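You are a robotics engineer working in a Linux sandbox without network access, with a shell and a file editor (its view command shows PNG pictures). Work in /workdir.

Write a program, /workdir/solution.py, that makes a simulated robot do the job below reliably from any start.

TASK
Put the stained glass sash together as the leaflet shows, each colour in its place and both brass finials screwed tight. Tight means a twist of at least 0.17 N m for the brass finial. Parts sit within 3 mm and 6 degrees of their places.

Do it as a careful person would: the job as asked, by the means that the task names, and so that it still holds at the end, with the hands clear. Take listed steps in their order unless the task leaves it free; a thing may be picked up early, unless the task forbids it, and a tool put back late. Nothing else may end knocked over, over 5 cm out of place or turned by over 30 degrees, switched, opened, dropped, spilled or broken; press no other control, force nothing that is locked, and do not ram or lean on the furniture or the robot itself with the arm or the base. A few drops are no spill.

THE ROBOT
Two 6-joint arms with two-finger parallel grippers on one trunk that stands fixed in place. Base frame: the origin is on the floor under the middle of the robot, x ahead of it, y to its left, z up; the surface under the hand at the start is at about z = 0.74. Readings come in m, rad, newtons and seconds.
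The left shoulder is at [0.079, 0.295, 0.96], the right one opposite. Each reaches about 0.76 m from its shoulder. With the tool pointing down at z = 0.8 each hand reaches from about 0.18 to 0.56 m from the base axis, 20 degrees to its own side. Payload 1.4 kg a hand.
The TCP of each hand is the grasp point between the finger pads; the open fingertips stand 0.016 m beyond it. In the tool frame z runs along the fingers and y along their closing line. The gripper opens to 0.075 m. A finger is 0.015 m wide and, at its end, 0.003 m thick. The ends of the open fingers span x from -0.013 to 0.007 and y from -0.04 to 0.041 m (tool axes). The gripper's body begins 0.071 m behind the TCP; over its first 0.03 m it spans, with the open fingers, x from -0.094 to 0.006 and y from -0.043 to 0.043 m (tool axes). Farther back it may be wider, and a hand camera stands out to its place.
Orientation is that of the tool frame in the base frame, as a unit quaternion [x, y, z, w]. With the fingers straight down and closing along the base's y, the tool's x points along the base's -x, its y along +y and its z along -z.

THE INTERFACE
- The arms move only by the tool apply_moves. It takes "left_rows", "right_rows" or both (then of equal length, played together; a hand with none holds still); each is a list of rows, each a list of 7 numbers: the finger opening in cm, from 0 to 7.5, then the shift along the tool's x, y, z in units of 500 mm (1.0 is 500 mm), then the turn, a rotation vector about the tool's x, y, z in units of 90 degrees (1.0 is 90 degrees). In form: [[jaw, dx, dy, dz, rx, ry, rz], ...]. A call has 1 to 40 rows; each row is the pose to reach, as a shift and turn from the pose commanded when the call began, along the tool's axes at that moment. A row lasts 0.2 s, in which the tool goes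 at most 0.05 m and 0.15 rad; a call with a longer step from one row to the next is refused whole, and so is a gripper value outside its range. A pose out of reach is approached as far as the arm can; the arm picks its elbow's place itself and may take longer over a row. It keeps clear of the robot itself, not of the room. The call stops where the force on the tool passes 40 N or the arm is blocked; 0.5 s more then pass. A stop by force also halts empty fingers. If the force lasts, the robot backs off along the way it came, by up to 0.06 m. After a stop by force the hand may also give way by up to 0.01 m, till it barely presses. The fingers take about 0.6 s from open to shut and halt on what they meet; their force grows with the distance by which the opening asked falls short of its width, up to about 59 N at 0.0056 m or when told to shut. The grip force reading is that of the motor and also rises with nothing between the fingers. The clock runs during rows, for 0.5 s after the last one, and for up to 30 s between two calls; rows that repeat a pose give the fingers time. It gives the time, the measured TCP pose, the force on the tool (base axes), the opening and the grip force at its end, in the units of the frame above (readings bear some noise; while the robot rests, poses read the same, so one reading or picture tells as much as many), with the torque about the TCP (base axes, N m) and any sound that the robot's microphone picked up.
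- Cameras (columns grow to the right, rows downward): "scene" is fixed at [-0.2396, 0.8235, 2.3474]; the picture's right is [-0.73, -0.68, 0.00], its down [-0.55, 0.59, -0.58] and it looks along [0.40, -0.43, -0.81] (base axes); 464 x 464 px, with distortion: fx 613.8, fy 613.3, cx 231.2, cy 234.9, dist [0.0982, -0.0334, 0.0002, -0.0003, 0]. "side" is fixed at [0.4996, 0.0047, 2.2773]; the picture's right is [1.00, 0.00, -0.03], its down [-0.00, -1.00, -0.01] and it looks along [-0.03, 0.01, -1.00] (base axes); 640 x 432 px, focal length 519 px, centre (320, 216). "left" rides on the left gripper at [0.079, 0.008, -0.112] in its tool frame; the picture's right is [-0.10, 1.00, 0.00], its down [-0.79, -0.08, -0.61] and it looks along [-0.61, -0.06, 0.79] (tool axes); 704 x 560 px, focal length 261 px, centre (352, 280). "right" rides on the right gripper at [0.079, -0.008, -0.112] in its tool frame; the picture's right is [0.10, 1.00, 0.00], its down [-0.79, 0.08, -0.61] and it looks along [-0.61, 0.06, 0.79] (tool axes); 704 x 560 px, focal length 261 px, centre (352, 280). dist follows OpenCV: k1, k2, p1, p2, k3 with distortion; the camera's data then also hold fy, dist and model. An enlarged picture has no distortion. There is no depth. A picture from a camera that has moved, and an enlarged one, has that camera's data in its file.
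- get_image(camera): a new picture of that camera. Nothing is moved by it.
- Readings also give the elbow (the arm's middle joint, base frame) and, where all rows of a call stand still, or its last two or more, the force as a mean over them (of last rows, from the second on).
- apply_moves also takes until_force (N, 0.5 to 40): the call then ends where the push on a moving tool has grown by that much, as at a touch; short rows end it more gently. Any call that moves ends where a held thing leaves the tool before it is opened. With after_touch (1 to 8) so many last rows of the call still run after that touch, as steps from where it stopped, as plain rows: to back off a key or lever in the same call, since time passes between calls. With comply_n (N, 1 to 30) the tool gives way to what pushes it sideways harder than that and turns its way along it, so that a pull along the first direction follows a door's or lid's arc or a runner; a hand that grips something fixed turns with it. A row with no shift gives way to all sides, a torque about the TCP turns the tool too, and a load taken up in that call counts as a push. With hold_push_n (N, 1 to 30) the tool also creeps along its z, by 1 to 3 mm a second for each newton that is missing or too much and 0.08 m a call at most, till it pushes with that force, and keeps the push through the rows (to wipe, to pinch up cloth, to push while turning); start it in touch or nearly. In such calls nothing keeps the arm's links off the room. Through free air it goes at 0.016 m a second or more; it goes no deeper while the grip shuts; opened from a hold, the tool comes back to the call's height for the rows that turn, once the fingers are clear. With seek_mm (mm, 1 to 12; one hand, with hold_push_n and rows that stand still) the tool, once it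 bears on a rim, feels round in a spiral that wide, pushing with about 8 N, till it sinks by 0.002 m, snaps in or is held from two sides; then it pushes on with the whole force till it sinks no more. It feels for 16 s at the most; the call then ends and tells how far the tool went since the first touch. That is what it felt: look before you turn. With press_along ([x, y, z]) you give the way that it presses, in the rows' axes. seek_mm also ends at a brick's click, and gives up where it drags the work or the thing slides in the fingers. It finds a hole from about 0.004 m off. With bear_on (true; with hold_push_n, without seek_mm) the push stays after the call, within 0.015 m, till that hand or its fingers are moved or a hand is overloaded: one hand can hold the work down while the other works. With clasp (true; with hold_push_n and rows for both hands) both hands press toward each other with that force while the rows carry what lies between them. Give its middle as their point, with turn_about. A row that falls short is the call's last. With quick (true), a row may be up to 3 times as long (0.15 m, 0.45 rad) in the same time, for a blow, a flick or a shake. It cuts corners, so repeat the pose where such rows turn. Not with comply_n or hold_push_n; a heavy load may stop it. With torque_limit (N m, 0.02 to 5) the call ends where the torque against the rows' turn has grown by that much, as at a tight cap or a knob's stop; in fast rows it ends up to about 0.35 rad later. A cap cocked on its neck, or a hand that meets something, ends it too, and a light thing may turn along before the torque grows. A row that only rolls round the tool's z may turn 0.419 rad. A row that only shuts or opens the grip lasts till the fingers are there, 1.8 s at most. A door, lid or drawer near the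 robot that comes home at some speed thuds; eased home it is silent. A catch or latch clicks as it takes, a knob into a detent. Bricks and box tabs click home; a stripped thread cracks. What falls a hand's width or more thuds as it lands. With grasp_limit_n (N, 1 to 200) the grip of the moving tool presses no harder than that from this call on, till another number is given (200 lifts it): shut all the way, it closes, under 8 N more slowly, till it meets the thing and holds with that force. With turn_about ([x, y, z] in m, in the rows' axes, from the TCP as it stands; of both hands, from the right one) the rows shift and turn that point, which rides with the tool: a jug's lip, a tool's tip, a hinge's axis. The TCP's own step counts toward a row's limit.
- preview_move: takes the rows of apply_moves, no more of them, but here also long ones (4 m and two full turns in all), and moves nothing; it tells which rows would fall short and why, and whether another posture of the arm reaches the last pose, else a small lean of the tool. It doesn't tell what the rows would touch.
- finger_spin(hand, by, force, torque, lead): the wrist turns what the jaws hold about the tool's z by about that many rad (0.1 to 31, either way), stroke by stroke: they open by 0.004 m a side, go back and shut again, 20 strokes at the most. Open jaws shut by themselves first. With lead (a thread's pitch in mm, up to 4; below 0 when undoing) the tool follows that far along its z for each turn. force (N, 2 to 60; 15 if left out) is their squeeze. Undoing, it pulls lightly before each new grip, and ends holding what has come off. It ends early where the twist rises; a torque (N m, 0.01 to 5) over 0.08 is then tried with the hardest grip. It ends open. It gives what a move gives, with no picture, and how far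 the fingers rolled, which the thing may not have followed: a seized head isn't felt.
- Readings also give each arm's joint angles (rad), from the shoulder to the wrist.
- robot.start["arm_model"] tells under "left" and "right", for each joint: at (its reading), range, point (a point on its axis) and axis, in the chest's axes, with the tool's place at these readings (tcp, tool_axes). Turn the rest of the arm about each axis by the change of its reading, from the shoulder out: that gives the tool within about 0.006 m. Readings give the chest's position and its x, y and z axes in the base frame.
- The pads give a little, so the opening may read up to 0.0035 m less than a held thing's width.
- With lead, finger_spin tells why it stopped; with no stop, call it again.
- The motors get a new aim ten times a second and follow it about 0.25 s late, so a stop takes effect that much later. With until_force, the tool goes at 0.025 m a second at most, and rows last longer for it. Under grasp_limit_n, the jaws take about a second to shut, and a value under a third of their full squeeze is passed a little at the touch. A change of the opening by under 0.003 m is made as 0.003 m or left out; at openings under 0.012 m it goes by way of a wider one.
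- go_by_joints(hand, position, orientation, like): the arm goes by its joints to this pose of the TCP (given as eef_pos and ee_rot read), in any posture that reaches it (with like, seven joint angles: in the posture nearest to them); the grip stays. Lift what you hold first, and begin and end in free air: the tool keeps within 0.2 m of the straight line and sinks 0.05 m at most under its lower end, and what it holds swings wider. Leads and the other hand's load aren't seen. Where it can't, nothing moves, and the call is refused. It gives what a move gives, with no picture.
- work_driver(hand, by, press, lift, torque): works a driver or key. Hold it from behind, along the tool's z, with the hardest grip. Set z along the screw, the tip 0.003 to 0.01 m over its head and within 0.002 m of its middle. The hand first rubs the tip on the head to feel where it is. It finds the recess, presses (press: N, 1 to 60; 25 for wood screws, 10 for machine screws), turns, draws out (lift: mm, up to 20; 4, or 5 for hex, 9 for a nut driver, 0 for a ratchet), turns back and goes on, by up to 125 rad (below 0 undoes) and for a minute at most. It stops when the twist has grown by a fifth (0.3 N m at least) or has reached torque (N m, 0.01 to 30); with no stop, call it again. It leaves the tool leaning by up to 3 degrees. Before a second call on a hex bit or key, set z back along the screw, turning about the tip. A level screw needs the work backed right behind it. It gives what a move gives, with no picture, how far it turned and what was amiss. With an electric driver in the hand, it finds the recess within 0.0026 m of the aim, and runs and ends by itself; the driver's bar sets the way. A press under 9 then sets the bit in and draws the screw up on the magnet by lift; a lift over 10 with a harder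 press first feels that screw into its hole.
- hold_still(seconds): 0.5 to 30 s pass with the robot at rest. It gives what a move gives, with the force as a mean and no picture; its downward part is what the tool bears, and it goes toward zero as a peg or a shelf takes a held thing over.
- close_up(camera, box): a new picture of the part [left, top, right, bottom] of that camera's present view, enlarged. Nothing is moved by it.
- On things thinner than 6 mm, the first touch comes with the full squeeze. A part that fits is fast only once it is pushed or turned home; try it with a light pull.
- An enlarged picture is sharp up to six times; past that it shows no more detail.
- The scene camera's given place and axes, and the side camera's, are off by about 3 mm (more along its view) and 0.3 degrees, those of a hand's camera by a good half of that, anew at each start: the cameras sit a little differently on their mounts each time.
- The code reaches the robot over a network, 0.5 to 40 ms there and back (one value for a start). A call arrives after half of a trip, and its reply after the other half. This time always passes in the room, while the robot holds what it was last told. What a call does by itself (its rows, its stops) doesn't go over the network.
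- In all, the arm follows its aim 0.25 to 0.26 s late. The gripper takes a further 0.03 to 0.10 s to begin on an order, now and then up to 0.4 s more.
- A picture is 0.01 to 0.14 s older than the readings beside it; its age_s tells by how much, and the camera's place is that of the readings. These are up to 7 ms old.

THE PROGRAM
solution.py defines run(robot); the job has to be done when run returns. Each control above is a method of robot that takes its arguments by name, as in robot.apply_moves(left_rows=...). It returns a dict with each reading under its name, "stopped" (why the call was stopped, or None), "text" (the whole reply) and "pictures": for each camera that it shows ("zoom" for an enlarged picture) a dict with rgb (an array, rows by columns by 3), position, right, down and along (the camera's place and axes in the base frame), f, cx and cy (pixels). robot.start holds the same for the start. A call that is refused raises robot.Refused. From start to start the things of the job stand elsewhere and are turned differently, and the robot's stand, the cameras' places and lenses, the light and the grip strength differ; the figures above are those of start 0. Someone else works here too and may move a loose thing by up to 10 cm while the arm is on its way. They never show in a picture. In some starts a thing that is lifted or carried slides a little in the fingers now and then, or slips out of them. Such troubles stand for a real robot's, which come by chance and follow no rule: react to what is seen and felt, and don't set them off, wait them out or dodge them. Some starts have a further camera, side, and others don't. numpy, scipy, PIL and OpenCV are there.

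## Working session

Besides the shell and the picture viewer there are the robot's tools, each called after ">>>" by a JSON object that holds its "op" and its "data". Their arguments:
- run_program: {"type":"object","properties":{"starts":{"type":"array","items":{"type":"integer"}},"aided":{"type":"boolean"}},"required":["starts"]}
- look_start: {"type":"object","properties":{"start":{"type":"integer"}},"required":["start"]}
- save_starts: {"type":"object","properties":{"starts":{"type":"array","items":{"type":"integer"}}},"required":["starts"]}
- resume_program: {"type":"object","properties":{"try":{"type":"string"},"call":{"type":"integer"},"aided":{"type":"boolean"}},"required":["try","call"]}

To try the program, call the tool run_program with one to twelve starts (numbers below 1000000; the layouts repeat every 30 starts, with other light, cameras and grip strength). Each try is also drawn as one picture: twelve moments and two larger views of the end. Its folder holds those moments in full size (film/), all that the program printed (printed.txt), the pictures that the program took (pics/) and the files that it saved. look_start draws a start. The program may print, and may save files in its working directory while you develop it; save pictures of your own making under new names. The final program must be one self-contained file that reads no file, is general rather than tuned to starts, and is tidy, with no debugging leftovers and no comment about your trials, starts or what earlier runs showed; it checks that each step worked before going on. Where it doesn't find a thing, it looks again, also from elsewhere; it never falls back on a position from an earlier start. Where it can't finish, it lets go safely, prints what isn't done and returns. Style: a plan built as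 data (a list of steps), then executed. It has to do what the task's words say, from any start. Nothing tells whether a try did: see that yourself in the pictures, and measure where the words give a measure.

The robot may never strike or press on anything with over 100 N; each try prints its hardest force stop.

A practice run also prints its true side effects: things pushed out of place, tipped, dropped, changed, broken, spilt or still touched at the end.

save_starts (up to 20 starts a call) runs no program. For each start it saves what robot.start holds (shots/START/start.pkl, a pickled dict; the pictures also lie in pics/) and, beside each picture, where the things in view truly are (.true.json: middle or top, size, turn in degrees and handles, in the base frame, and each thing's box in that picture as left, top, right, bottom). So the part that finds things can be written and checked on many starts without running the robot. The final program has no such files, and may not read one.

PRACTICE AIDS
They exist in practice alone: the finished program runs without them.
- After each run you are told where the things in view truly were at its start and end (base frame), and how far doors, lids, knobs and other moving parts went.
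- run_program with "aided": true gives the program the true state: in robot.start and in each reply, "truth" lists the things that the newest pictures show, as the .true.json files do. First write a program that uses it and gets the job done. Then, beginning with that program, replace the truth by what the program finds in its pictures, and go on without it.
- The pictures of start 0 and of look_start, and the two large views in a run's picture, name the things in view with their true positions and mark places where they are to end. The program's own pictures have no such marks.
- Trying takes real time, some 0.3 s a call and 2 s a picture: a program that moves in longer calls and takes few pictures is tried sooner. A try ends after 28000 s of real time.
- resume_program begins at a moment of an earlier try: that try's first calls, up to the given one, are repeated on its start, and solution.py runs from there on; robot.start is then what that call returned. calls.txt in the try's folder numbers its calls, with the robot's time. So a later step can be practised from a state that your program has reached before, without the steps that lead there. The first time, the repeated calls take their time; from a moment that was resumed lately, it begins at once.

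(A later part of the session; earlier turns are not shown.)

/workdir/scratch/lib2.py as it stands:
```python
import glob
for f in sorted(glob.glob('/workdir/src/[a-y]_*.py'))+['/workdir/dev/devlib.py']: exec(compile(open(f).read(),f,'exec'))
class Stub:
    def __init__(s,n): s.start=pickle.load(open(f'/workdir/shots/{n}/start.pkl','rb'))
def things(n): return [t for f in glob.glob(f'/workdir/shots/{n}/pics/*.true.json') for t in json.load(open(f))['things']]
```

```bash
cd /workdir; cat src/k_work.py src/g_grasps.py
```

```text
# ---------------------------------------------------------------------------------------------------------------------
# Handling: taking a part, setting it down, setting it into a seat, and screwing a finial down.

PECKS = np.array([[0, 0], [0, 0], [0.7, 0], [-0.7, 0], [0, 0.6], [0, -0.6], [1.4, 0], [-1.4, 0]]) * MM
EMPTY, STROKE_OPENING = 1.2 * MM, 36 * MM
Stroke = namedtuple("Stroke", "grip pace torque")
RUNNING_STROKE, FIRM_STROKE, PITCH = Stroke(25, 0.04, 0.22), Stroke(45, 0.008, 0.24), 1 * MM


def is_tight(strokes):
    """Judges by the firm strokes, newest first, each as the height before it and whether it reached the torque. A tight finial
    lies on the head rail and has stopped the hand twice, or has sunk no more in five strokes."""
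    heights, stops = zip(*strokes) if strokes else ((), ())
    return sum(stops[:2]) == 2 and heights[0] < 0.25 * MM or len(heights) > 4 and heights[0] < 2.5 * MM and heights[4] - heights[0] < 0.2 * MM


def squared(body, local, grasp):
    """The pose that a body takes in the hand when the fingers press it square and into their middle."""
    across = local[1, :3]
    if body.kind == "finial" and abs(across[2]) < 0.8:
        across = unit(across * [1, 1, 0])
    else:
        across = np.sign(across) * (np.abs(across) == np.abs(across).max())
    point, axis = apply(local, [grasp.points])[0], np.cross(local[:3, :3] @ across, Y)
    return shift(point * [1, 0, 1]) @ turn(unit(axis), np.arcsin(np.linalg.norm(axis))) @ shift(-point) @ local


def backed_off(tool, length):
    return shift(length * way_out(tool)) @ tool


class Fitting:
    """A part on its way to a goal in a holder. Its seat is the middle of its underside there, in the holder's axes."""

    def __init__(self, step, arm, part, holder, goal):
        box = apply(goal, part.shape.box)
        self.step, self.arm, self.part, self.holder, self.goal = step, arm, part, holder, goal
        self.socket, self.length = shift([*box[:, :2].mean(axis=0), box[:, 2].min()]), np.ptp(box[:, 0]) / 2
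        self.twist, self.lever = inverse(self.socket) @ goal, max(0.03, self.length)
        self.entry, self.inside = step.entry * MM, step.inside * MM

    def seat(self, height=0.0):
        return self.holder.pose() @ self.socket @ shift(height * Z)

    def tool(self, height, aside=(0, 0)):
        return self.seat(height) @ shift([*aside, 0]) @ self.twist @ inverse(self.part.relative())

    def foot(self):
        return (self.part.relative() @ inverse(self.twist))[:3, 3]

    def height(self):
        return (inverse(self.seat()) @ self.part.pose() @ inverse(self.twist))[2, 3]

    def slant(self):
        return np.arccos(min(1, (inverse(self.seat()) @ self.part.pose() @ inverse(self.twist))[2, 2]))

    def release(self):
        """The height down to which the hand can follow the part."""
        grasp, fall = self.twist @ inverse(self.part.relative()), self.step.fall * MM
        return fall and min(lowest_heights(self.step, grasp[None], self.arm.width + 3 * MM)[0], fall)

    def spots(self):
        """The places to look at closely, each as the corners of a box."""
        boxes = [span(0.02, x * MM) for x in (-STUD_X, STUD_X)] if self.step.kind == "head rail" else [span(2 * self.length)]
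        return [apply(self.seat(self.entry), grid(xs, span(0.02), (-0.005, 0.02))) for xs in boxes]


class Worker(Surveyor):
    def __init__(self, robot):
        super().__init__(robot)
        self.frame = self.groups[0][0]
        self.planner, self.origins, self.whereabouts = Planner(self.scene, self.frame), {}, {}

    def settle(self, arm, target, point=FINGERTIP, within=0.7 * MM, yaw_weight=0.04):
        """Steers till a point of the tool is over its place."""
        for _ in range(4):
            miss, twist = arm.miss(target, point), as_twist(target @ inverse(arm.pose()))[3:]
            if np.linalg.norm(miss * [1, 1, 0.25]) < within and np.linalg.norm(twist * [0.04, 0.04, yaw_weight]) < within:
                break
            arm.steer(target, point, yaw_weight)

    def take(self, way):
        """Closes a hand on a body, looking at it on the way."""
        arm, body, grasp = way.arm, way.body, way.grasp
        if min(hand_gaps(arm, arm.q[None], opening, self.scene.poses())[0] for opening in (0, grasp.openings)) < 8 * MM:
            self.travel(arm, REST)
        arm.jaw = arm.width = grasp.openings
        self.travel(arm, arm.solve(backed_off(body.pose() @ grasp.poses, 0.045), margin=0.7))
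        for length in (0.016, 0):
            expected = inverse(arm.pose()) @ body.pose() @ grasp.poses
            spot = apply(body.pose(), grasp.points + grid(*[span(min(0.12, 2 * body.shape.radius))] * 3))
            self.locate([body], [arm], [spot], hidden=not length)
            surprise = as_twist(inverse(arm.pose() @ expected) @ body.pose() @ grasp.poses)
            if np.linalg.norm(surprise * np.repeat([1, 0.05], 3)) > 8 * MM + length / 2:
                raise Trouble(f"the {body} stands a little elsewhere")
            arm.glide(backed_off(body.pose() @ grasp.poses, length))
        self.settle(arm, body.pose() @ grasp.poses, within=1.2 * MM)
        self.origins.setdefault(body, (body.carrier, body.relative()))
        if body.kind == "rack":
            arm.grip(grasp.widths - 2.5 * MM * (not grasp.rough), 12)
        else:
            arm.grip(0)
        if not -3 * MM < arm.width - grasp.widths < 3 * MM + 8 * MM * grasp.rough or arm.width < EMPTY:
            arm.grip(grasp.openings)
            raise Lost(body)
        self.whereabouts[body] = [(body.carrier, body.relative())]
        local = inverse(arm.pose()) @ body.pose()
        body.put(arm, local if slides(body, grasp) else squared(body, local, grasp), doubt(0.3, 0.3))
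        unsettle(body, 4 if grasp.rough else 1.5)
        if not slides(body, grasp):
            arm.burden = [(5, LINKS[5] + apply(body.relative(), [body.shape.centre])[0], MASSES[body.kind.split()[-1]])]

    def extract(self, arm, body):
        """Lifts a held part straight up till it is free, or as far as the arm can."""
        lifts = shift(np.arange(0.01, 0.17, 0.005)[:, None] * Z)
        lifts = lifts[:1 + np.sum(~np.isnan(arm.solve(lifts[1:] @ arm.pose(), margin=0.3)).any(axis=1))]
        free = gaps(apply(lifts @ body.pose(), body.shape.skin), 0, self.scene.poses([body])) > 8 * MM
        arm.trace((lifts @ arm.pose())[:np.r_[free, True].argmax() + 1], 0.008, learn=False)

    def let_go(self, arm, opening):
        arm.burden = []
        arm.follow([arm.q], 0.01, learn=False)
        arm.grip(opening)

    def set_down(self, arm, tool, opening):
        """Lowers what a hand holds onto the table, lets go, and looks where it has come to rest."""
        body, tool = self.scene.held(arm), shift(-1.5 * MM * Z) @ tool
        arm.glide(tool, 0.006, learn=False)
        arm.steer(tool, FINGERTIP, learn=False)
        T = at_rest(body.kind, body.pose())
        self.let_go(arm, opening)
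        body.put(None, T)
        body.jog(2, 2)
        self.whereabouts.pop(body)
        self.withdraw(arm, way_out(arm.pose()))
        self.locate([body], [arm], leeway=1)

    def carry(self, way):
        """Takes a body and sets it down on the table."""
        arm, body, grasp, level = way.arm, way.body, way.grasp, way.body.kind in LEVEL_LOADS
        path = self.planner.level_path(arm, body, grasp, self.scene.poses(), way.goal) if level else way.goal[None]
        if path is None:
            raise Trouble(f"there is no free way for the {body}")
        load = apply(inverse(grasp.poses), load_points(self.scene, body))
        if arm_gaps(arm, arm.solve(path @ grasp.poses, margin=0), arm.other.balls(), load).min() < ARMS_APART + 0.08:
            self.travel(arm.other, REST)
        self.take(way)
        tool = way.goal @ (grasp.poses if level or grasp.rough else inverse(body.relative()))
        if level:
            arm.glide(path[0] @ grasp.poses, 0.006, learn=False)
            arm.trace(path @ grasp.poses, 0.008, learn=False)
        else:
            self.extract(arm, body)
            self.travel(arm, arm.solve(shift(0.02 * Z) @ tool, margin=0.5))
            if not grasp.rough:
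                self.locate([body], [arm])
                tool = way.goal @ inverse(body.relative())
        self.set_down(arm, tool, grasp.openings)

    def align(self, fitting, eyes, height):
        """Brings the part over its entry, by eye."""
        arm = fitting.arm
        for _ in range(3):
            self.settle(arm, fitting.tool(height), fitting.foot(), 0.6 * MM, fitting.lever)
            foreseen = fitting.tool(height)
            self.locate([fitting.part, fitting.holder], eyes, fitting.spots(), leeway=0.5)
            if np.linalg.norm(apply(inverse(foreseen) @ fitting.tool(height), [fitting.foot()]) - fitting.foot()) < 1.2 * MM:
                break

    def is_square(self, fitting, eyes):
        """Looks whether the part has stayed upright; one that rests on a rim with one end turns in the fingers instead."""
        with contextlib.suppress(Lost):
            self.locate([fitting.part, fitting.holder], eyes, fitting.spots(), leeway=1)
        return fitting.slant() < 4 * DEG

    def enter(self, fitting, eyes, start, aside, pushes):
        """Lowers the part in short steps till it is inside; where it sticks, pushes and wiggles it. Tells whether it got in."""
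        arm, foot, stalls = fitting.arm, fitting.foot(), 0
        self.settle(arm, fitting.tool(start, aside), foot, 0.4 * MM, fitting.lever)
        while fitting.height() > fitting.inside:
            before = fitting.height()
            caught = before < fitting.entry - 2 * MM
            if stalls < 2:
                arm.steer(fitting.tool(before - (3.5 + 2 * stalls) * MM, aside), foot, fitting.lever, learn=False)
            elif (stalls < 4 and pushes or stalls < 6 and caught) and (stalls > 2 or self.is_square(fitting, eyes)):
                arm.press(-min(3 * stalls - 2, 7) * Z + caught * (-1) ** stalls * min(stalls, 4) * fitting.seat()[:3, 0], foot)
            else:
                return False
            stalls = 0 if before - fitting.height() > (1 if stalls < 2 else 2.5) * MM else stalls + 1
        return self.is_square(fitting, eyes)

    def lower(self, fitting):
        """Lowers the part as far as the hand can follow it. Tells whether it got deep enough to be let go."""
        arm, end = fitting.arm, fitting.release()
        for _ in range(6):
            before = fitting.height()
            if before < end + 1.5 * MM:
                break
            arm.glide(fitting.tool(max(end, before - 0.04)), 0.007, learn=False)
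            if before - fitting.height() < 1 * MM:
                arm.press(-6 * Z, fitting.foot())
                if before - fitting.height() < 2 * MM:
                    break
        return fitting.height() < max(end + 4 * MM, 0.7 * fitting.entry)

    def insert(self, fitting):
        """Brings a held part to its seat, watched by the other hand's camera, and lets it go in there."""
        arm, part, holder = fitting.arm, fitting.part, fitting.holder
        self.travel(arm, arm.solve(fitting.tool(fitting.entry + 0.022), margin=0.5))
        busy = arm.solve(np.array([fitting.tool(fitting.entry), fitting.tool(fitting.release())]), margin=0)
        eyes = [arm] + self.watch(arm.other, np.vstack(fitting.spots()), busy, arm.pose()[:3, 1])
        self.locate([part, holder], eyes, [corners(part, holder)])
        self.align(fitting, eyes, fitting.entry + (15 if fitting.step.fall or fitting.entry > 0.06 else 7) * MM)
        self.whereabouts[part].insert(0, (holder, fitting.goal))
        start = fitting.entry + 3 * MM
        for attempt, aside in enumerate(PECKS):
            if self.enter(fitting, eyes, start, aside, attempt > 1) and self.lower(fitting):
                break
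            start = min(fitting.entry, fitting.height() + fitting.length * fitting.slant() + 2 * MM) + 3 * MM
            arm.glide(fitting.tool(start + 2 * MM), 0.005, learn=False)
            self.locate([part, holder], eyes, fitting.spots(), leeway=1)
        else:
            raise Trouble(f"the {part} doesn't go in")
        self.let_go(arm, arm.width + 13 * MM)
        part.put(*self.whereabouts.pop(part)[0], doubt([0.5, 0.5, 3], 0.7))
        self.withdraw(arm, Z)
        self.locate([part], [arm] + self.watch(arm.other, corners(part), along=arm.pose()[:3, 1]), leeway=1.5)

    def transfer(self, way, step):
        """Takes a part and sets it into a holder."""
        self.take(way)
        self.extract(way.arm, way.body)
        self.insert(Fitting(step, way.arm, way.body, way.holder, way.goal))

    def twist(self, arm, tools, grip, pace, torque):
        """Grips a finial, turns it through these poses and lets go. Tells whether the torque was reached on the way."""
        self.settle(arm, tools[0], within=1 * MM)
        arm.grip(0, grip)
        if abs(arm.width - 24 * MM) > 3 * MM:
            raise Trouble("the fingers didn't close on the finial")
        try:
            arm.trace(shift(-1 * MM * Z) @ tools[1:], pace, learn=False, torque_limit=torque)
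        except Stopped:
            pass
        reason = arm.reply["stopped"] or ""
        arm.grip(STROKE_OPENING)
        return "torque grew" in reason

    def screw(self, step, finial):
        """Runs a finial down its stud in strokes; just over the head rail, goes on with slow, firm ones till it is tight."""
        arm, angles = max(((arm, stroke_angles(arm, self.frame.pose() @ seat_of(step))) for arm in self.arms), key=lambda pair: len(pair[1]))
        if len(angles) < 10:
            raise Trouble("no hand reaches the finial")
        fitting = Fitting(step, arm, finial, self.frame, seat_of(step, -THREAD * MM))
        turns = turn(Z, angles) @ FINIAL_GRASP
        arm.jaw = arm.width = STROKE_OPENING
        self.travel(arm, arm.solve(fitting.seat(0.035) @ turns[0], margin=0.5))
        eyes = [arm] + self.watch(arm.other, fitting.spots()[0], arm.solve(fitting.seat() @ turns[::6], margin=0), arm.pose()[:3, 0])
        self.locate([finial, self.frame], eyes, fitting.spots(), leeway=1.5)
        arm.glide(fitting.seat(fitting.height()) @ turns[0])
        stopped, firm_strokes = False, []
        for _ in range(1200 // len(angles)):
            height = fitting.height()
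            free_run = np.sum(angles[0] - angles < 2 * np.pi * (height - 0.5 * MM) / PITCH)
            firm = stopped or free_run < 10
            tools = fitting.seat(height) @ turns[:12 if firm else free_run]
            stopped = self.twist(arm, tools, *(FIRM_STROKE if firm else RUNNING_STROKE))
            firm_strokes = [(height, stopped), *firm_strokes] if firm else []
            if is_tight(firm_strokes):
                return self.withdraw(arm, Z)
            reached = np.argmax(np.trace(inverse(arm.pose()) @ tools, axis1=1, axis2=2))
            arm.trace(tools[reached::-1], 0.09, quick=True)
            finial.loosen(doubt([0, 0, 1], 0))
            self.locate([finial, self.frame], eyes, fitting.spots(), leeway=1)
        raise Trouble("the finial doesn't get tight")


# ---------------------------------------------------------------------------------------------------------------------
# Grasps: poses of the tool in a part's axes. A rough grasp isn't square to the part; it serves only to fetch it nearer.

Grasps = namedtuple("Grasps", "poses points widths openings costs rough")
FINGERTIP, PADS = np.array([1.5, 0, 16]) * MM, np.zeros(3)
MASSES = {"frame": 0.38, "rail": 0.11, "upright": 0.04, "finial": 0.07, "bar": 0.01, "pane": 0.05, "block": 0.11}


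def grasp_family(width, points, tilts, yaws=(0, 180), leans=(0,), best_tilt=0, by=FINGERTIP, cost=0.0, rough_opening=None,
                 axes=np.eye(4)):
    """Grasps that bring the tool's point 'by' to one of the points (mm); a tilt turns the fingers away from the camera."""
    angles = grid(yaws, tilts, leans)
    point, (yaw, tilt, lean) = np.repeat(points, len(angles), axis=0), np.tile(angles.T, len(points))
    poses = shift(point * MM) @ turn(Z, yaw * DEG) @ turn(X, lean * DEG) @ turn(Y, np.pi - tilt * DEG) @ shift(-by)
    each = np.ones(len(poses))
    return Grasps(inverse(axes) @ poses, apply(inverse(axes), point * MM), width * MM * each, min((rough_opening or width + 16) * MM, OPEN) * each,
                  cost + ((tilt - best_tilt) / 45) ** 2 + (lean / 12) ** 2, each * bool(rough_opening) > 0)


def joined(*families):
    return Grasps(*map(np.concatenate, zip(*families)))


def chosen(grasps, which):
    return Grasps(*(field[which] for field in grasps))


def askew(angle):
    return angle, -angle, 180 + angle, 180 - angle


def make_grasps():
    stiles, shaft, tilts = grid((-134.5, 134.5), [0], (70, 105, 140)), grid([0], [0], (75, 95, 115, 135)), np.arange(-30, 51, 5)
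    slots, lying = (-RACK_PITCH, 0, RACK_PITCH), dict(by=FINGERTIP / 2, axes=FINIAL_LYING)
    upright, *lying_upright = (joined(grasp_family(24, shaft, angles, best_tilt=best, by=by),
                                      grasp_family(20, shaft, angles, (90, 270), best_tilt=best, by=by, cost=0.1))
                               for angles, best, by in ((np.arange(-55, 56, 10), 25, PADS), (np.arange(60, 131, 10), 80, 0.75 * FINGERTIP),
                                                        (np.arange(-130, -59, 10), -50, 0.75 * FINGERTIP)))
    by_the_ends = [grasp_family(65.7, points, (-50, -36, 36, 44, 50, 52, 54, 55, 68), (90, 270), cost=5, rough_opening=75, axes=turn(Z, yaw) @ rest)
                   for points, rest in zip(([[0, -8, 7], [0, -8.5, 10]], [[0, -5, 16]]), RESTS["cross bar"]) for yaw in (0, np.pi)]
    pane = grasp_family(4, grid(np.arange(-24, 25, 3), [0], [54]), np.arange(-15, 41, 5), best_tilt=10)
    by_the_edges = [grasp_family(64, grid((-28, 0, 28), [0], [0.8 + 6.5 * abs(np.sin(tilt * DEG))]), [tilt], axes=RESTS["red pane"][0])
                    for tilt in tilts]
    rail = joined(grasp_family(30, grid(np.arange(-90, 91, 15), [0], [6]), np.arange(-20, 41, 10)),
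                  grasp_family(30, grid((-60, 0, 60), [0], [10.5]), (-10, 10, 30), leans=(-20, -10, 10, 20), cost=1, rough_opening=46),
                  grasp_family(30, grid((-60, 0, 60), [0], [10]), (20, 35, 45), askew(20), (-14, 0, 14), cost=2, rough_opening=58),
                  grasp_family(30, grid((-60, 0, 60), [0], [11]), (35, 45), askew(35), (-8, 0, 8), cost=4, rough_opening=72),
                  grasp_family(20, grid(np.arange(-90, 91, 30), [0], [20]), np.arange(-20, 41, 10), rough_opening=35, axes=RESTS["head rail"][1]))
    return {
        "upright": upright, "lying upright": joined(*lying_upright),
        "cross bar": joined(grasp_family(20, grid(np.arange(-18, 19, 6), [0], [7.5]), tilts, best_tilt=10),
                            grasp_family(20, [[0, 0, 7.5]], tilts[2::2], leans=(-17, -9, 9, 17), cost=1, rough_opening=33),
                            grasp_family(20, [[0, 0, 7.5]], tilts[6::2], askew(20), (-9, 0, 9), cost=2, rough_opening=46),
                            grasp_family(20, [[0, 0, 7]], tilts[6::2], askew(40), cost=4, rough_opening=66),
                            grasp_family(20, grid((-26, 26), [0], [9]), (-35, -25, 35, 45, 50, 53), cost=2, rough_opening=36),
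                            grasp_family(14, [[0, 0, 8]], tilts, rough_opening=30, axes=RESTS["cross bar"][1]), *by_the_ends),
        "block": grasp_family(60, grid([0], (-30, 0, 30), [10]), np.arange(-20, 41, 10), (90, 270)),
        "head rail": rail._replace(costs=rail.costs + 15 * np.abs(rail.points[:, 0])),
        "finial": joined(grasp_family(24, [[0, 0, 5.5]], [0], np.arange(0, 360, 30)),
                         grasp_family(24, [[0, 0, 9]], (-20, 20, 30, 40), np.arange(0, 360, 30), by=FINGERTIP / 2),
                         grasp_family(24, [[0, 0, 15]], tilts, **lying),
                         grasp_family(24, [[0, 0, 17]], tilts[::2], leans=(-22, -11, 11, 22), rough_opening=36, **lying),
                         grasp_family(24, [[0, 0, 15]], tilts, askew(15), cost=1, rough_opening=44, **lying),
                         grasp_family(24, [[0, 0, 16]], tilts[6::2], askew(20), (-12, 12), cost=1, rough_opening=44, **lying),
                         grasp_family(24, [[0, 0, 15]], tilts, askew(30), cost=2, rough_opening=46, **lying),
                         grasp_family(32, [[8.5, 0, 15]], tilts, (90, 270), cost=3, rough_opening=52, **lying)),
        "frame": joined(grasp_family(40, grid(np.arange(-30, 31, 15), [0], [13]), np.arange(-10, 31, 10)),
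                        grasp_family(27, stiles, np.arange(-10, 71, 10), (90, 270), best_tilt=30, by=PADS, cost=0.5),
                        grasp_family(24, stiles, np.arange(0, 71, 10), best_tilt=30, by=PADS, cost=3)),
        "rack": grasp_family(19.8, grid((-20, 0, 20), slots, [11]), np.arange(-20, 31, 10), leans=(-8, -4, 0, 4, 8)),
        "hooked pane": grasp_family(16, grid([0], slots, [56]), (0, 10), leans=(-30, -22, -14, 14, 22, 30), rough_opening=34),
        "standing pane": joined(pane, grasp_family(4, grid((-22, 22), [0], [48]), (-60, -52, -45, -38, -30, 30, 38, 45, 52, 60))),
        "lying pane": joined(*by_the_edges), **{name + " pane": pane for name in GLASS}}


GRASPS = make_grasps()
FINIAL_GRASP = GRASPS["finial"].poses[0]


def posture_costs(q):
    """Grows near the ends of the joints; infinite for postures out of reach."""
    tight = np.maximum(0, [0.75 - q[..., 2], 4 * (q[..., 3] - 1.42), np.abs(q[..., 5]) - 1.75])
    return np.nan_to_num(2 * tight.sum(axis=0), nan=np.inf, posinf=np.inf)
```

```bash
cd /workdir; cat scratch/r1.py; cat scratch/st.py; ls runs/036_start263 runs/036_start273 runs/036_start287 runs/036_start347 runs/036_start271 | grep -v film | head -100
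```

```text
# r1.py run/state_pkl [ntasks] : replay in the mock from a logged state
exec(open('/workdir/scratch/lib2.py').read()); os.makedirs('/tmp/mock',exist_ok=True); os.chdir('/tmp/mock')
for f in ['/workdir/dev/mock.py','/workdir/dev/trace.py','/workdir/dev/full.py']: exec(compile(open(f).read(),f,'exec'))
def dump(*a): pass
STIFFNESS=STIFFNESS*1e3
@wrap(Worker,'take')
def _(old,s,way): m.width_of=lambda h: float(way.grasp.widths); old(s,way)
@wrap(Worker,'screw')
def _(old,s,step,f): f.local=seat_of(step,-THREAD*MM); old(s,step,f)
@wrap(Worker,'twist')
def _(old,s,arm,*a): m.width_of=lambda h:.024; old(s,arm,*a); return True
def resume(name):
    global m
    m=Mock(int(name.split('start')[1].split('/')[0])%30); ROBOT[0]=Counted(m); W=BUILDER[0]=load('/workdir/runs/'+name); NOTES.clear()
    for a in W.arms: m.q[a.hand]=a.q; m.w[a.hand]=a.width; a.aim=a.q; a.lags*=1e-3
    return W
if __name__=='__main__' and len(sys.argv)>1 and sys.argv[1].endswith('pkl'):
    W=resume(sys.argv[1])
    for k in range(int(sys.argv[2]) if len(sys.argv)>2 else 1):
        if W.done<len(PLAN): log('TASK',W.done,PLAN[W.done].words); W.achieve(PLAN[W.done]); W.done+=1
# st.py mode seeds : planner stress test in the mock. mode: r (real layout seed%30) | s (synthetic), + d (drop small) p (drop pane) u (drop upright)
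import sys; MODE,SEEDS=sys.argv[1],sys.argv[2:]; sys.argv=sys.argv[:1]
exec(open('/workdir/scratch/r1.py').read()); os.makedirs('/workdir/scratch/st',exist_ok=True)
CAL=np.load('/workdir/scratch/calib.npy'); LAY=[]
for n in range(30):
    sc=Scene(Stub(n)); from_truth(sc,things(n)); LAY.append(sc)
def flat(kind,T): return apply(T,SHAPES[kind].skin)[:,:2]
def reach(T): return min(np.linalg.norm(T[:2,3]-arm_base(h)[:2]) for h in SIDE)
def survey(s):
    rg=np.random.default_rng(SEED); sc=s.scene; from_truth(sc,things(SEED%30))
    if 's' in MODE:
        loose=sorted([b for b in sc.bodies if not b.carrier],key=lambda b:['frame','rack','block','head rail','cross bar','finial'].index(b.kind))
        while True:
            placed=[]
            for b in loose:
                for _ in range(60):
                    c=[o for o in LAY[rg.integers(30)].all(b.kind) if b.kind!='rack' or o.pose()[1,3]*b.pose()[1,3]>0]; T=c[rg.integers(len(c))].pose()
                    small=b.kind in('cross bar','finial'); T=shift([*T[:2,3]+rg.normal(0,.02 if small else .008,2),0])@turn(Z,rg.uniform(-3.2,3.2) if small else rg.normal(0,.06))@shift([*-T[:2,3],0])@T
                    p=flat(b.kind,T)
                    if reach(T)<.69 and p[:,0].min()>.21 and all(cdist(p,o).min()>.018 and (b.kind=='frame' or np.linalg.norm(p.mean(0)-o.mean(0))>.05) for o in placed): placed.append(p); b.local=T; break
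                else: break
            else: break
    for a in s.arms: a.camera.local=a.camera.local
    for a,c in zip(s.arms,CAL[rg.integers(len(CAL),size=2),[0,1]]): sc.filter.mean[a.places]=c
    sc.table=ConvexHull(grid((.19,1.0),(-.68,.68))).equations
    s.missing=[]; s.frame=s.planner.frame=sc.all('frame')[0]
    for a in s.arms: s.travel(a,REST)
    s.rg=rg; s.todrop=None
    if 'd' in MODE: s.todrop=(rg.choice(['finial','cross bar','head rail']),rg.integers(2))
    if 'p' in MODE: s.todrop=('pane',rg.integers(6))
    if 'u' in MODE: s.todrop=('upright',rg.integers(2))
PLAN[0]=PLAN[0]._replace(action=survey)
@wrap(Hands,'travel')
def _(old,s,arm,goal,**k):
    b=s.scene.held(arm); q0=arm.q; old(s,arm,goal,**k)
    if b and getattr(s,'todrop',None) and s.todrop[0] in b.kind:
        if s.todrop[1]: s.todrop=(s.todrop[0],s.todrop[1]-1); return
        s.todrop=None; rg=s.rg; rests=RESTS[b.kind]; st=s.scene.poses([b])
        for i in range(500):
            P=(arm.links(q0+rg.uniform(0,.8)*(arm.q-q0))[6]@b.relative())[:2,3]+rg.normal(0,.02+i*3e-4,2)
            T=at_rest(b.kind,shift([*P,0])@turn(Z,rg.uniform(-3.2,3.2))@rests[rg.integers(len(rests)) if rg.uniform()<.6 else 0])
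            if gaps(apply(T,b.shape.skin)[None],0,st)[0]>.001 and flat(b.kind,T)[:,0].min()>.2: break
        b.put(None,T); b.jog(1,1); s.whereabouts.pop(b); arm.burden=[]; arm.grip(.03); log('DROPPED',b,xy(T),T[2,:3]); raise Trouble('dropped '+b.kind)
@wrap(Worker,'take')
def _(old,s,way):
    b=way.body; rg=s.rg
    if 'm' in MODE and not hasattr(s,'moved') and not b.carrier and b.kind in('finial','cross bar','head rail') and rg.uniform()<.2:
        now=s.scene.poses(); s.travel(way.arm,way.arm.solve(backed_off(b.pose()@way.grasp.poses,.045),margin=.7))
        for _ in range(50):
            a=rg.uniform(0,7); T=shift([*(rg.uniform(.05,.1)*np.array([np.cos(a),np.sin(a)])),0])@now[b]@inverse(rest_of(b.kind,now[b]))@turn(Z,rg.normal(0,.2))@rest_of(b.kind,now[b]); p=apply(T,b.shape.skin)
            if gaps(p[None],0,without(now,b))[0]>.008 and s.scene.inside_table(p).min()>.01:
                s.moved=1; s.travel(way.arm,REST); b.put(None,T); b.jog(1,1); log('MOVED',b,xy(T)); raise Trouble('dropped/moved %s r%.0f'%(b.kind,100*reach(T)))
    old(s,way)
def dump(obj,name):
    if name.startswith('fail'): Pk(open('/workdir/scratch/st/%s%d_fail%d.pkl'%(MODE,SEED,len(NOTES)),'wb')).dump(obj)
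    elif obj.done==1: Pk(open('/workdir/scratch/st/%s%d_start.pkl'%(MODE,SEED),'wb')).dump(obj)
ATTEMPTS=4; _p=_print
for SEED in (s for a in SEEDS for s in (range(*map(int,a.split(':'))) if ':' in a else [int(a)])):
    LOG=open('/workdir/scratch/st/%s%d.log'%(MODE,SEED),'w'); m=Mock(SEED%30); NOTES.clear(); t=time.process_time(); _print=lambda *a,**k: k and _p(*a,**k); run(m)
    _p(MODE,SEED,'OK' if BUILDER[0].done==len(PLAN) else 'FAIL@%d'%BUILDER[0].done,m.calls,'%.0fs'%(time.process_time()-t),[n.split(':',1)[-1][:45] for n in NOTES[:3]],flush=True)
runs/036_start263:
calls.txt
fail_0141.pkl
fail_0352.pkl
fail_0365.pkl
h0365_0.jpg
h0365_1.jpg
loc_0146.pkl
loc_0356.pkl
log.txt
o0146_0.jpg
o0146_1.jpg
o0356_0.jpg
o0356_1.jpg
p0150.jpg
p0151.jpg
p0152.jpg
p0153.jpg
p0154.jpg
pics
printed.txt
solution.py
state_0000.pkl
state_0037.pkl
state_0132.pkl
state_0185.pkl
state_0296.pkl
state_0342.pkl
v0003.jpg
v0020.jpg
v0026.jpg
v0029.jpg
v0031.jpg
v0033.jpg
v0035.jpg
v0037.jpg
v0149.jpg
v0359.jpg
v0362.jpg
v0363.jpg

runs/036_start271:
calls.txt
fail_0203.pkl
fail_0282.pkl
loc_0207.pkl
log.txt
o0207_0.jpg
o0207_1.jpg
p0210.jpg
p0211.jpg
pics
printed.txt
solution.py
state_0000.pkl
state_0037.pkl
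state_0133.pkl
state_0162.pkl
state_0193.pkl
state_0247.pkl
state_0282.pkl
v0003.jpg
v0020.jpg
v0023.jpg
v0029.jpg
v0031.jpg
v0033.jpg
v0035.jpg
v0037.jpg
v0209.jpg

runs/036_start273:
calls.txt
fail_0136.pkl
fail_0304.pkl
fail_0340.pkl
fail_0366.pkl
fail_0392.pkl
h0151_0.jpg
h0151_1.jpg
h0317_0.jpg
h0317_1.jpg
loc_0141.pkl
loc_0308.pkl
loc_0340.pkl
loc_0344.pkl
loc_0366.pkl
loc_0369.pkl
log.txt
o0141_0.jpg
o0141_1.jpg
o0308_0.jpg
o0308_1.jpg
o0340_0.jpg
o0344_0.jpg
o0344_1.jpg
o0366_0.jpg
o0369_0.jpg
o0369_1.jpg
p0348.jpg
```

```bash
cd /workdir; cat src/e_scene.py src/f_search.py
```

```text
# ---------------------------------------------------------------------------------------------------------------------
# The scene: what stands where, what a ray meets, and how far a hand stays from it all.

FAR, ARMS_APART = 0.03, 0.045
ROBOT_BODY = Solids([grid((-0.25, 0.187), (-0.415, 0.415), (0, 0.925)), grid((-0.2, 0.03), span(0.16), (0.9, 2)),
                     *[grid(span(0.12, 0.06), span(0.12, 0.3 * side), (0.9, 1.02)) for side in SIDE.values()]])


class NoWay(Trouble):
    """No free path was found."""


class Scene:
    def __init__(self, robot):
        self.filter, self.bodies, self.table = Filter(), [], None
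        self.arms = [Arm(robot, self.filter, hand) for hand in SIDE]
        self.arms[0].other, self.arms[1].other = self.arms[::-1]

    def add(self, kind, carrier, local, sigma):
        self.bodies.append(Body(self.filter, kind, carrier, local, sigma))
        return self.bodies[-1]

    def save(self):
        return self.filter.mean.copy(), self.filter.covariance.copy(), [(body, body.carrier, body.local) for body in self.bodies]

    def restore(self, saved):
        self.filter.mean, self.filter.covariance, self.bodies = saved[0].copy(), saved[1].copy(), [body for body, _, _ in saved[2]]
        for body, carrier, local in saved[2]:
            body.carrier, body.local = carrier, local

    def all(self, kind):
        return [body for body in self.bodies if body.kind == kind]

    def held(self, arm):
        return next((body for body in self.bodies if body.carrier is arm), None)

    def poses(self, without=()):
        """Where the bodies stand, leaving out some of them with all that they carry."""
        return {body: body.pose() for body in self.bodies if not any(body.rides_on(other) for other in without)}

    def inside_table(self, points):
        """How far within the table's rim points lie."""
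        if self.table is None:
            return np.ones(points.shape[:-1])
        return -(points[..., :2] @ self.table[:, :2].T + self.table[:, 2]).max(axis=-1)

    def cast(self, camera, rays):
        """How far each ray from a camera gets, as a multiple of the ray, and the material that it meets."""
        origin = camera.pose()[:3, 3]
        nearest = (TABLE_Z - 2 * MM - origin[2]) / np.minimum(rays[:, 2], -1e-6)
        material = np.where(self.inside_table(origin + nearest[:, None] * rays) > 0, TABLE, UNKNOWN)
        if not len(rays):
            return nearest, material
        for body, T in self.poses().items():
            ball = np.r_[apply(T, [body.shape.centre])[0], body.shape.radius]
            near = np.flatnonzero((ball_hits(origin, rays, ball[None]) < nearest) | (np.linalg.norm(ball[:3] - origin) < ball[3]))
            if len(near):
                t = body.shape.hits(apply(inverse(T), [origin])[0], rays[near] @ T[:3, :3])
                material[near[t < nearest[near]]] = body.shape.material
                nearest[near] = np.minimum(nearest[near], t)
        for arm in self.arms:
            balls = arm.balls(which=slice(None))
            balls[:, 3] += 1.5 * MM if arm.camera is camera else 3 * MM
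            t = ball_hits(origin, rays, balls[np.linalg.norm(balls[:, :3] - origin, axis=1) > balls[:, 3] + 0.02])
            material[t < nearest] = UNKNOWN
            nearest = np.minimum(nearest, t)
        return nearest, material


def gaps(points, radii, standing):
    """For each set of balls (sets x balls x 3), the least gap to the standing bodies; FAR at the most."""
    least = np.full(len(points), FAR)
    radii = np.broadcast_to(radii, points.shape[:2])
    low = np.nonzero(points[..., 2] - radii < max([apply(T, b.shape.box)[:, 2].max() for b, T in standing.items()], default=0) + FAR)
    sets, points, radii = low[0], points[low], radii[low]
    for body, T in standing.items():
        box = apply(T, body.shape.box)
        near = np.flatnonzero(np.abs(points[:, 1] - box[:, 1].mean()) < np.ptp(box[:, 1]) / 2 + radii + FAR)
        near = near[np.all(np.abs(points[near] - box.mean(axis=0)) < np.ptp(box, axis=0) / 2 + radii[near, None] + FAR, axis=1)]
        if len(near):
            np.minimum.at(least, sets[near], body.shape.rough.distance(apply(inverse(T), points[near])) - radii[near])
    return least


def hand_gaps(arm, q, opening, standing, table_allowance=0.0):
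    """For each posture, the least gap between the arm and the bodies, the table or the robot's own body."""
    links = arm.links(q)
    centres, radii = arm_balls(links)
    points, radii = np.concatenate([apply(links[:, 6], hand_balls(opening)[..., :3]), centres], axis=1), np.r_[SHUT_HAND[:, 3], radii]
    own = ROBOT_BODY.distance(points[:, COARSE].reshape(-1, 3)).reshape(len(q), -1) - radii[COARSE]
    table = points[..., 2] - radii - TABLE_Z + table_allowance
    return np.min([gaps(points, radii, standing), own.min(axis=1), table.min(axis=1)], axis=0)


def arm_gaps(arm, q, balls, load=np.zeros((0, 3))):
    """For each posture, the least gap between the arm with its load and the balls of the other arm."""
    links, hand = arm.links(q), np.vstack([hand_balls(arm.width)[COARSE], np.pad(load[::6], ((0, 0), (0, 1)), constant_values=0.01)])
    centres, radii = arm_balls(links)
    points, radii = np.concatenate([apply(links[:, 6], hand[:, :3]), centres], axis=1), np.r_[hand[:, 3], radii]
    nearest = (cdist(points.reshape(-1, 3), balls[:, :3]) - balls[:, 3]).min(axis=1)
    return (nearest.reshape(len(q), -1) - radii).min(axis=1)


def load_points(scene, body):
    """Points on a body and on all that it carries, in its own axes."""
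    back = inverse(body.pose())
    return np.vstack([apply(back @ other.pose(), other.shape.skin) for other in scene.bodies if other.rides_on(body)])


def way_out(tools):
    """The direction in which a hand leaves a grasp: between straight up and straight back."""
    return unit(Z - tools[..., :3, 2])


def joint_line(a, b):
    return np.linspace(a, b, int(np.abs(b - a) @ [30, 30, 25, 18, 18, 10]) + 2)[1:]


def connect(ends, samples, is_free):
    """Grows a tree of free routes from either end toward each sample, till both reach one; gives that route, or None."""
    def grow(tree, target):
        route = min(tree, key=lambda route: np.linalg.norm(route[-1] - target))
        line = joint_line(route[-1], target)
        free = np.r_[is_free(line), False].argmin()
        if free == len(line) or free > 3:
            tree.append(route + [line[-1 if free == len(line) else free - 2]])
            return tree[-1]
        return route

    trees = [[[end]] for end in ends]
    for sample, (first, second) in itertools.product(samples, (trees, trees[::-1])):
        route = grow(first, sample)
        rest = grow(second, route[-1])
        if np.allclose(rest[-1], route[-1]):
            return (route + rest[-2::-1])[::1 if first is trees[0] else -1]
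    return None


def straightened(route, is_free):
    """A route with its corners cut, in small steps."""
    path = np.vstack([route[0], *[joint_line(a, b) for a, b in zip(route, route[1:])]])
    for share in (1, 0.8, 0.6, 0.45, 0.3, 0.2, 0.12) if len(route) > 2 else ():
        for at in np.linspace(0, 1 - share, int(2.2 / share) - 1):
            a, b = (round(part * (len(path) - 1)) for part in (at, at + share))
            line = joint_line(path[a], path[b])
            if len(line) < b - a - 1 and is_free(line).all():
                path = np.vstack([path[:a + 1], line, path[b + 1:]])
    return path[1:]


def find_path(scene, arm, goal):
    """A path of joint angles to the goal that keeps a margin from everything, or as much of it as its ends do."""
    held, balls, random = scene.held(arm), arm.other.balls(), np.random.default_rng(0)
    standing = scene.poses([held] if held else [])
    load = apply(held.relative(), load_points(scene, held)) if held else np.zeros((0, 3))

    def room(q):
        least = np.minimum(hand_gaps(arm, q, arm.width, standing), arm_gaps(arm, q, balls, load) - ARMS_APART + 0.012)
        if held:
            points = apply(arm.links(q)[:, 6], load)
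            own = ROBOT_BODY.distance(points.reshape(-1, 3)).reshape(len(q), -1).min(axis=1)
            least = np.min([least, gaps(points, 0, standing), own, points[..., 2].min(axis=1) - TABLE_Z], axis=0)
        return least

    def is_free(q):
        needed = np.min([room_there + 2.5 * margin * np.linalg.norm(q - end, axis=1) for end, room_there in zip(ends, end_rooms)], axis=0)
        return room(q) > np.minimum(margin, needed)

    def samples(count):
        yield goal
        tools = arm.links(ends)[:, 6]
        postures = np.vstack([arm.solve(shift(length * way) @ tools) for length in (0.03, 0.06, 0.12) for way in (Z, way_out(tools))])
        for spread in np.linspace(0.15, 0.5, count):
            postures = postures[~np.isnan(postures).any(axis=1)]
            yield from postures[is_free(postures)] if len(postures) else ()
            middles = arm.q + random.uniform(-0.3, 1.3, (8, 1)).clip(0, 1) * (goal - arm.q)
            raised = arm.solve(shift(random.uniform([-0.1, -0.1, 0.03], [0.1, 0.1, 0.25], (8, 3))) @ arm.links(middles)[:, 6])
            scattered = middles + spread * (random.normal(size=(8, 6)) * [0.7, 0.7, 0.7, 0.7, 0.5, 0.7] - [0, 1, 0.3, 0, 0, 0])
            postures = np.vstack([raised[:4], np.clip(scattered, JOINT_LOW + JOINT_MARGIN, JOINT_HIGH - JOINT_MARGIN)])

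    ends = np.array([arm.q, goal])
    end_rooms = room(ends) - 2 * MM
    for margin, count in ((0.02, 6), (0.012, 8), (0.006, 20)):
        route = connect(ends, samples(count), is_free)
        if route:
            return straightened(route, is_free)
    raise NoWay(f"the {arm} finds no free way")


# ---------------------------------------------------------------------------------------------------------------------
# Searching. Pixels are sorted by their hue, as log(red / green) and log(blue / green) less those of the table; a group of
# parts is then tried at many poses against the pixels that no known body explains.

HUES = np.array([[TABLE, 0, 0], [TABLE, 0.08, -0.07], [PAPER, 0.22, -0.14], [PAPER, 0.34, -0.27], [WOOD, 0.52, -0.46],
                 [WOOD, 0.66, -0.62], [BRASS, 0.18, -0.4], [BRASS, 0.22, -0.6], [BRASS, 0.38, -0.66], [BRASS, 0.5, -0.98],
                 [YELLOW, 0.53, -1.35], [RED, 1.35, -0.2], [GREEN, -0.6, -0.65], [BLUE, -0.15, 0.45]])
FINIAL_LYING = shift([-7.5 * MM, 0, 12.3 * MM]) @ turn(Y, np.pi / 2)
FINIAL_NOSE_DOWN = shift([-6.9 * MM, 0, 17 * MM]) @ turn(Y, 113 * DEG)
RESTS = {"finial": [FINIAL_LYING, FINIAL_NOSE_DOWN, np.eye(4)],
         "cross bar": [np.eye(4), shift([0, 7 * MM, 10 * MM]) @ turn(X, np.pi / 2)],
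         "head rail": [np.eye(4), shift([0, 10 * MM, 15 * MM]) @ turn(X, np.pi / 2)],
         "upright": [shift([-85 * MM, 0, 10 * MM]) @ turn(Y, np.pi / 2), shift([0, 85 * MM, 12 * MM]) @ turn(X, np.pi / 2)],
         **{colour + " pane": [shift([0, 32 * MM, 2 * MM]) @ turn(X, np.pi / 2)] for colour in GLASS}}
CONTENTS = {"rack": [("blue pane", shift([0, k * RACK_PITCH * MM, 6 * MM])) for k in (-1, 0, 1)],
            "block": [("upright", shift([0, s * 35 * MM, 6 * MM])) for s in (-1, 1)]}
Sighting = namedtuple("Sighting", "eye rays depths evidence")
SPOTS = grid(np.arange(0.1, 1.2, 0.01), np.arange(-1, 1, 0.01), [TABLE_Z]).reshape(110, 200, 3)


def rest_of(kind, T):
    """The way of lying or standing that is nearest to a pose."""
    rest = max(RESTS.get(kind, [np.eye(4)]), key=lambda rest: abs(rest[2, :3] @ T[2, :3]))
    return turn(X, np.pi * (rest[2, :3] @ T[2, :3] < 0)) @ rest


def at_rest(kind, T):
    """The pose in which a body comes to rest on the table when it is let go at T."""
    rest = rest_of(kind, T)
    T = T @ inverse(rest)
    yaw = np.arctan2(T[1, 0] - T[0, 1], T[0, 0] + T[1, 1])
    T = shift([*T[:2, 3], 0]) @ turn(Z, yaw % np.pi if kind == "frame" else yaw) @ rest
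    return shift((TABLE_Z - apply(T, SHAPES[kind].vertices)[:, 2].min()) * Z) @ T


def log_colours(view):
    logs = np.log(cv2.blur(view.rgb, (3, 3)) + np.float32(8))
    return logs - logs[..., [1]] * [1, 0, 1]


def at_points(view, image, points, outside):
    """What an image of a view holds at points of the room."""
    pixels, depths = view.project(points)
    column, row = np.moveaxis(np.clip(np.rint(pixels), 0, view.size - 1).astype(int), -1, 0)
    return np.where(view.shows(pixels, depths), image[row, column], outside)


def table_colour(view):
    points = grid(np.arange(0.3, 0.6, 0.01), np.arange(-0.5, 0.5, 0.01), [TABLE_Z])
    colours = np.column_stack([at_points(view, channel, points, np.nan) for channel in np.moveaxis(log_colours(view), -1, 0)])
    colours = colours[~np.isnan(colours[:, 0])]
    return np.median(colours[np.argsort(colours[:, 0] - colours[:, 2])[:len(colours) // 2]], axis=0)


def materials_in(view):
    """The material of each pixel. What is grey and dark may be the robot, and so may hide anything."""
    colours = log_colours(view) - view.camera.table_colour
    labels = HUES[cdist(colours[..., ::2].reshape(-1, 2), HUES[:, 1:]).argmin(axis=1), 0].astype(np.uint8).reshape(colours.shape[:2])
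    return np.where((labels == PAPER) & (colours[..., 1] < 0.15), np.uint8(UNKNOWN), labels)


def silhouette(view, parts):
    """The pixels that some solids, each with its pose, cover."""
    covered = np.zeros(view.size[::-1], np.uint8)
    for solids, T in parts:
        for hull in solids.hulls:
            pixels, depths = view.project(apply(T, hull.points))
            if depths.min() > 0.03:
                cv2.fillConvexPoly(covered, cv2.convexHull(np.rint(pixels).astype(np.int32)), 1)
    return covered


def unexplained(view, labels, scene):
    """The materials of the pixels, with those of the known parts blanked out; glass before a wooden part stays."""
    poses, size = scene.poses(scene.all("leaflet")), 2 * int(view.f / 130) + 1
    for wooden, kept in ((True, [TABLE, *GLASS.values()]), (False, [TABLE])):
        covered = silhouette(view, [(body.shape.rough, T) for body, T in poses.items() if (body.shape.material == WOOD) == wooden])
        labels = np.where((cv2.dilate(covered, np.ones((size, size))) > 0) & ~np.isin(labels, kept), np.uint8(UNKNOWN), labels)
    return labels


def stray_patch(scene, view, labels, material):
    """The pixels of the largest patch of a material that shows over the table where no known body has it."""
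    marks = unexplained(view, labels, scene) == material
    marks &= silhouette(view, [(stand.shape, stand.pose()) for stand in scene.all("leaflet")]) == 0
    pixels = np.argwhere(marks)[:, ::-1]
    rays, eye = view.rays(pixels), view.camera.pose()[:3, 3]
    marks[marks] = scene.inside_table(eye + rays * (TABLE_Z - eye[2]) / np.minimum(rays[:, 2:], -1e-6)) > 0.01
    _, pieces, sizes, _ = cv2.connectedComponentsWithStats(cv2.morphologyEx(np.uint8(marks), cv2.MORPH_CLOSE, np.ones((5, 5))))
    return np.argwhere(pieces == 1 + np.argmax([*sizes[1:, -1], 0]))[:, ::-1]


def box_hits(poses, box, origin, rays):
    """Where each ray enters a box at each of many poses, as a multiple of the ray; infinite where it misses."""
    t = np.float32(box[[0, -1], None, None] - apply(inverse(poses), [origin])).swapaxes(2, 3) / np.float32(rays @ poses[:, :3, :3]).swapaxes(1, 2)
    enter, leave = np.minimum(*t).max(axis=1), np.maximum(*t).min(axis=1)
    return np.where(enter < leave, enter, np.inf)


def sighting(scene, view, labels, material, pixels):
    """Rays in and round some pixels of a view: how far each gets, and how much it speaks for an unknown part in its way."""
    border = 0.3 * np.ptp(pixels, axis=0).max() + 10
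    pixels = grid(*np.linspace(*np.clip([pixels.min(axis=0) - border, pixels.max(axis=0) + border], 0, view.size - 1), 44).T)
    rays, seen = view.rays(pixels), labels[tuple(np.rint(pixels).astype(int).T[::-1])]
    depths, known = scene.cast(view.camera, rays)
    evidence = np.select([seen == UNKNOWN, seen == material], [0.0, known != material], -1.0)
    return Sighting(view.camera.pose()[:3, 3], rays, depths, evidence / max(np.sum(evidence > 0), 40))


def covering_pose(scene, sightings, shape, random):
    """For a part that may stand or lean anyhow: the pose, bred from random ones, that best bears out these sightings, lies low
    and doesn't pass through anything; and its score, 1 at best."""
    def scores(poses):
        points = apply(poses, np.vstack([shape.skin, shape.inner]) - shape.centre)
        overlap = -np.minimum(gaps(points, 0, standing), points[..., 2].min(axis=1) - TABLE_Z).clip(max=0)
        covered = [(box_hits(poses, shape.box - shape.centre, seen.eye, seen.rays) < seen.depths) @ seen.evidence for seen in sightings]
        return np.mean(covered, axis=0) - 30 * overlap - 1.5 * (poses[:, 2, 3] - TABLE_Z)

    standing, (eye, rays, _, evidence) = scene.poses(), sightings[0]
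    sights = random.choice(rays[evidence == evidence.max()], (2, 3000)).mean(axis=0)
    poses = shift(eye + sights * (TABLE_Z + random.uniform(0, 0.07, (3000, 1)) - eye[2]) / sights[:, 2:])
    poses[:, :3, :3] = Rotation.from_quat(random.normal(size=(3000, 4))).as_matrix()
    for spread in np.geomspace(0.012, 0.001, 14):
        poses = poses[np.argsort(-scores(poses))]
        marks = np.column_stack([poses[:, :3, 3], shape.radius * np.abs(poses[:, :3, :3]).reshape(-1, 9)])
        best = poses[np.sort(np.unique(np.round(marks / (0.008 + spread)), axis=0, return_index=True)[1])[:40]]
        poses, noise = np.tile(best, (12, 1, 1)), spread * random.normal(size=(2, 12 * len(best), 3)) * random.uniform(size=(12 * len(best), 1))
        poses[len(best):, :3, 3] += noise[0, len(best):]
        poses[len(best):, :3, :3] = Rotation.from_rotvec(1.5 * noise[1, len(best):] / shape.radius).as_matrix() @ poses[len(best):, :3, :3]
    return best[0] @ shift(-shape.centre), scores(best[:1])[0]


def look_alikes(kind, T):
    """The poses that fill about the same box as T and can be told apart by their edges; of equal ones, the one right way up."""
    centre, flips = shift(SHAPES[kind].centre), np.array([np.eye(4), *[turn(axis, np.pi) for axis in (X, Y, Z)]])
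    if kind == "upright":
        return [T @ centre @ flip @ roll @ inverse(centre) for flip in flips[:2] for roll in turn(Z, [0, np.pi / 2])]
    return [max(T @ centre @ flips @ inverse(centre), key=lambda T: T[2, 1] + T[2, 2])]


def largest_patch(marks):
    """The spots of SPOTS that make up the largest solid patch of the marked ones."""
    _, pieces, sizes, _ = cv2.connectedComponentsWithStats(cv2.morphologyEx(np.uint8(marks), cv2.MORPH_OPEN, np.ones((4, 4))))
    return SPOTS[pieces == 1 + np.argmax([*sizes[1:, -1], 0])]


class Template:
    """Points in a body at rest and in those it carries, which should show their materials, and points round it, which shouldn't."""

    def __init__(self, group, rest):
        self.group, self.rest, self.material = group, rest, group[0].shape.material
        parts = [(body.shape, rest @ inverse(group[0].pose()) @ body.pose()) for body in group]
        self.inner = [(shape.material, apply(T, shape.inner)) for shape, T in parts]
        self.corners = np.vstack([apply(T, shape.box) for shape, T in parts])
        foot = bounding_box(self.corners[:8])[[0, 2, 6, 4]] * [1, 1, 0]
        self.radius = np.linalg.norm(np.ptp(foot, axis=0)) / 2
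        foot += np.sign(foot - foot.mean(axis=0)) * 0.014
        self.ring = np.vstack([along(a, b, self.radius / 3) for a, b in zip(foot, np.roll(foot, 1, axis=0))])

    def scores(self, view, maps, spots, yaws):
        """How well the pixels bear out each pose, by spot and yaw; 1 at best."""
        def mean(material, points):
            turned = apply(turn(Z, yaws), points)
            return np.vstack([at_points(view, maps[material], some[:, None, None] + turned, 0).mean(axis=-1)
                              for some in np.array_split(spots, 1 + len(spots) * turned.size // 1000000)])

        inside = np.mean([mean(material, points) for material, points in self.inner], axis=0)
        return (inside - 0.7 * mean(PAPER, self.ring)) * np.minimum(1, mean(TABLE, self.ring) / 0.4)

    def search(self, scene, view, labels):
        """The best few poses on the table, each with its score."""
        labels = unexplained(view, labels, scene)
        maps = {TABLE: labels == TABLE, PAPER: np.isin(labels, (self.material, PAPER))}
        for material, _ in self.inner:
            matching = np.isin(labels, [BRASS, *GLASS.values()] if material in GLASS.values() else material)
            maps[material] = cv2.GaussianBlur(np.where(matching, 1, -1.0 * np.isin(labels, (TABLE, PAPER))), (0, 0), 1)
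        step, size = max(self.radius / 14, 4 * MM), int(view.f * self.radius) | 1
        spots, yaws = grid(np.arange(0.15, 0.95, step), np.arange(-0.8, 0.8, step), [TABLE_Z]), np.arange(0, 2 * np.pi, step / self.radius)
        near = np.min([cv2.dilate(np.uint8(maps[material] > 0.3), np.ones((size, size))) for material in (self.material, TABLE)], axis=0)
        spots = spots[(at_points(view, near, spots + 0.01 * Z, 0) > 0) & (scene.inside_table(spots) > self.radius ** 2 * 2)]
        spots = spots[gaps(spots[:, None], 0, {stand: stand.pose() for stand in scene.all("leaflet")}) > 6 * MM]
        scores = self.scores(view, maps, spots, yaws) if len(spots) else np.zeros(1)
        found = []
        while len(found) < 4 and scores.max() > 0.1:
            k, j = np.unravel_index(scores.argmax(), scores.shape)
            fine_spots, fine_yaws = spots[k] + step / 3 * grid(range(-3, 4), range(-3, 4), [0]), yaws[j] + np.linspace(-1, 1, 7) * step / self.radius
            fine = self.scores(view, maps, fine_spots, fine_yaws)
            best = np.unravel_index(fine.argmax(), fine.shape)
            found.append((fine[best], shift(fine_spots[best[0]]) @ turn(Z, fine_yaws[best[1]])))
            scores[np.linalg.norm(spots - spots[k], axis=1) < max(0.025, self.radius / 4)] = 0
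        return found

    def refined(self, scene, view, labels, T):
        """For a small part in a close view, the pose near T whose silhouette covers most of what isn't table."""
        labels = unexplained(view, labels, scene)
        evidence = np.select([labels == self.material, labels == TABLE], [1, -1], 0.1).astype(np.float32)
        shape, best = self.group[0].shape, (0, T)
        for P in T @ turn(Z, np.arange(0, 360, 10) * DEG):
            drawn = silhouette(view, [(shape, P @ self.rest)])
            x, y, w, h = cv2.boundingRect(drawn)
            if drawn.any():
                _, score, _, (left, top) = cv2.minMaxLoc(cv2.matchTemplate(evidence, np.float32(drawn[y:y + h, x:x + w]), cv2.TM_CCORR))
                rays = view.rays(view.project(P[None, :3, 3])[0] + [[0, 0], [left - x, top - y]])
                way = np.diff(rays / rays[:, 2:] * (TABLE_Z - view.camera.pose()[2, 3]), axis=0)[0]
                if score > best[0] and np.linalg.norm(way) < 0.03:
                    best = score, shift(way) @ P
        return best[1]


def glass_of(view, labels, T):
    """The kind of the pane that stands at T."""
    seen = at_points(view, labels, apply(T, grid(np.linspace(-0.03, 0.03, 15), [0], np.linspace(0.04, 0.06, 6))), UNKNOWN)
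    return max(GLASS, key=lambda colour: np.sum(seen == GLASS[colour])) + " pane"
```

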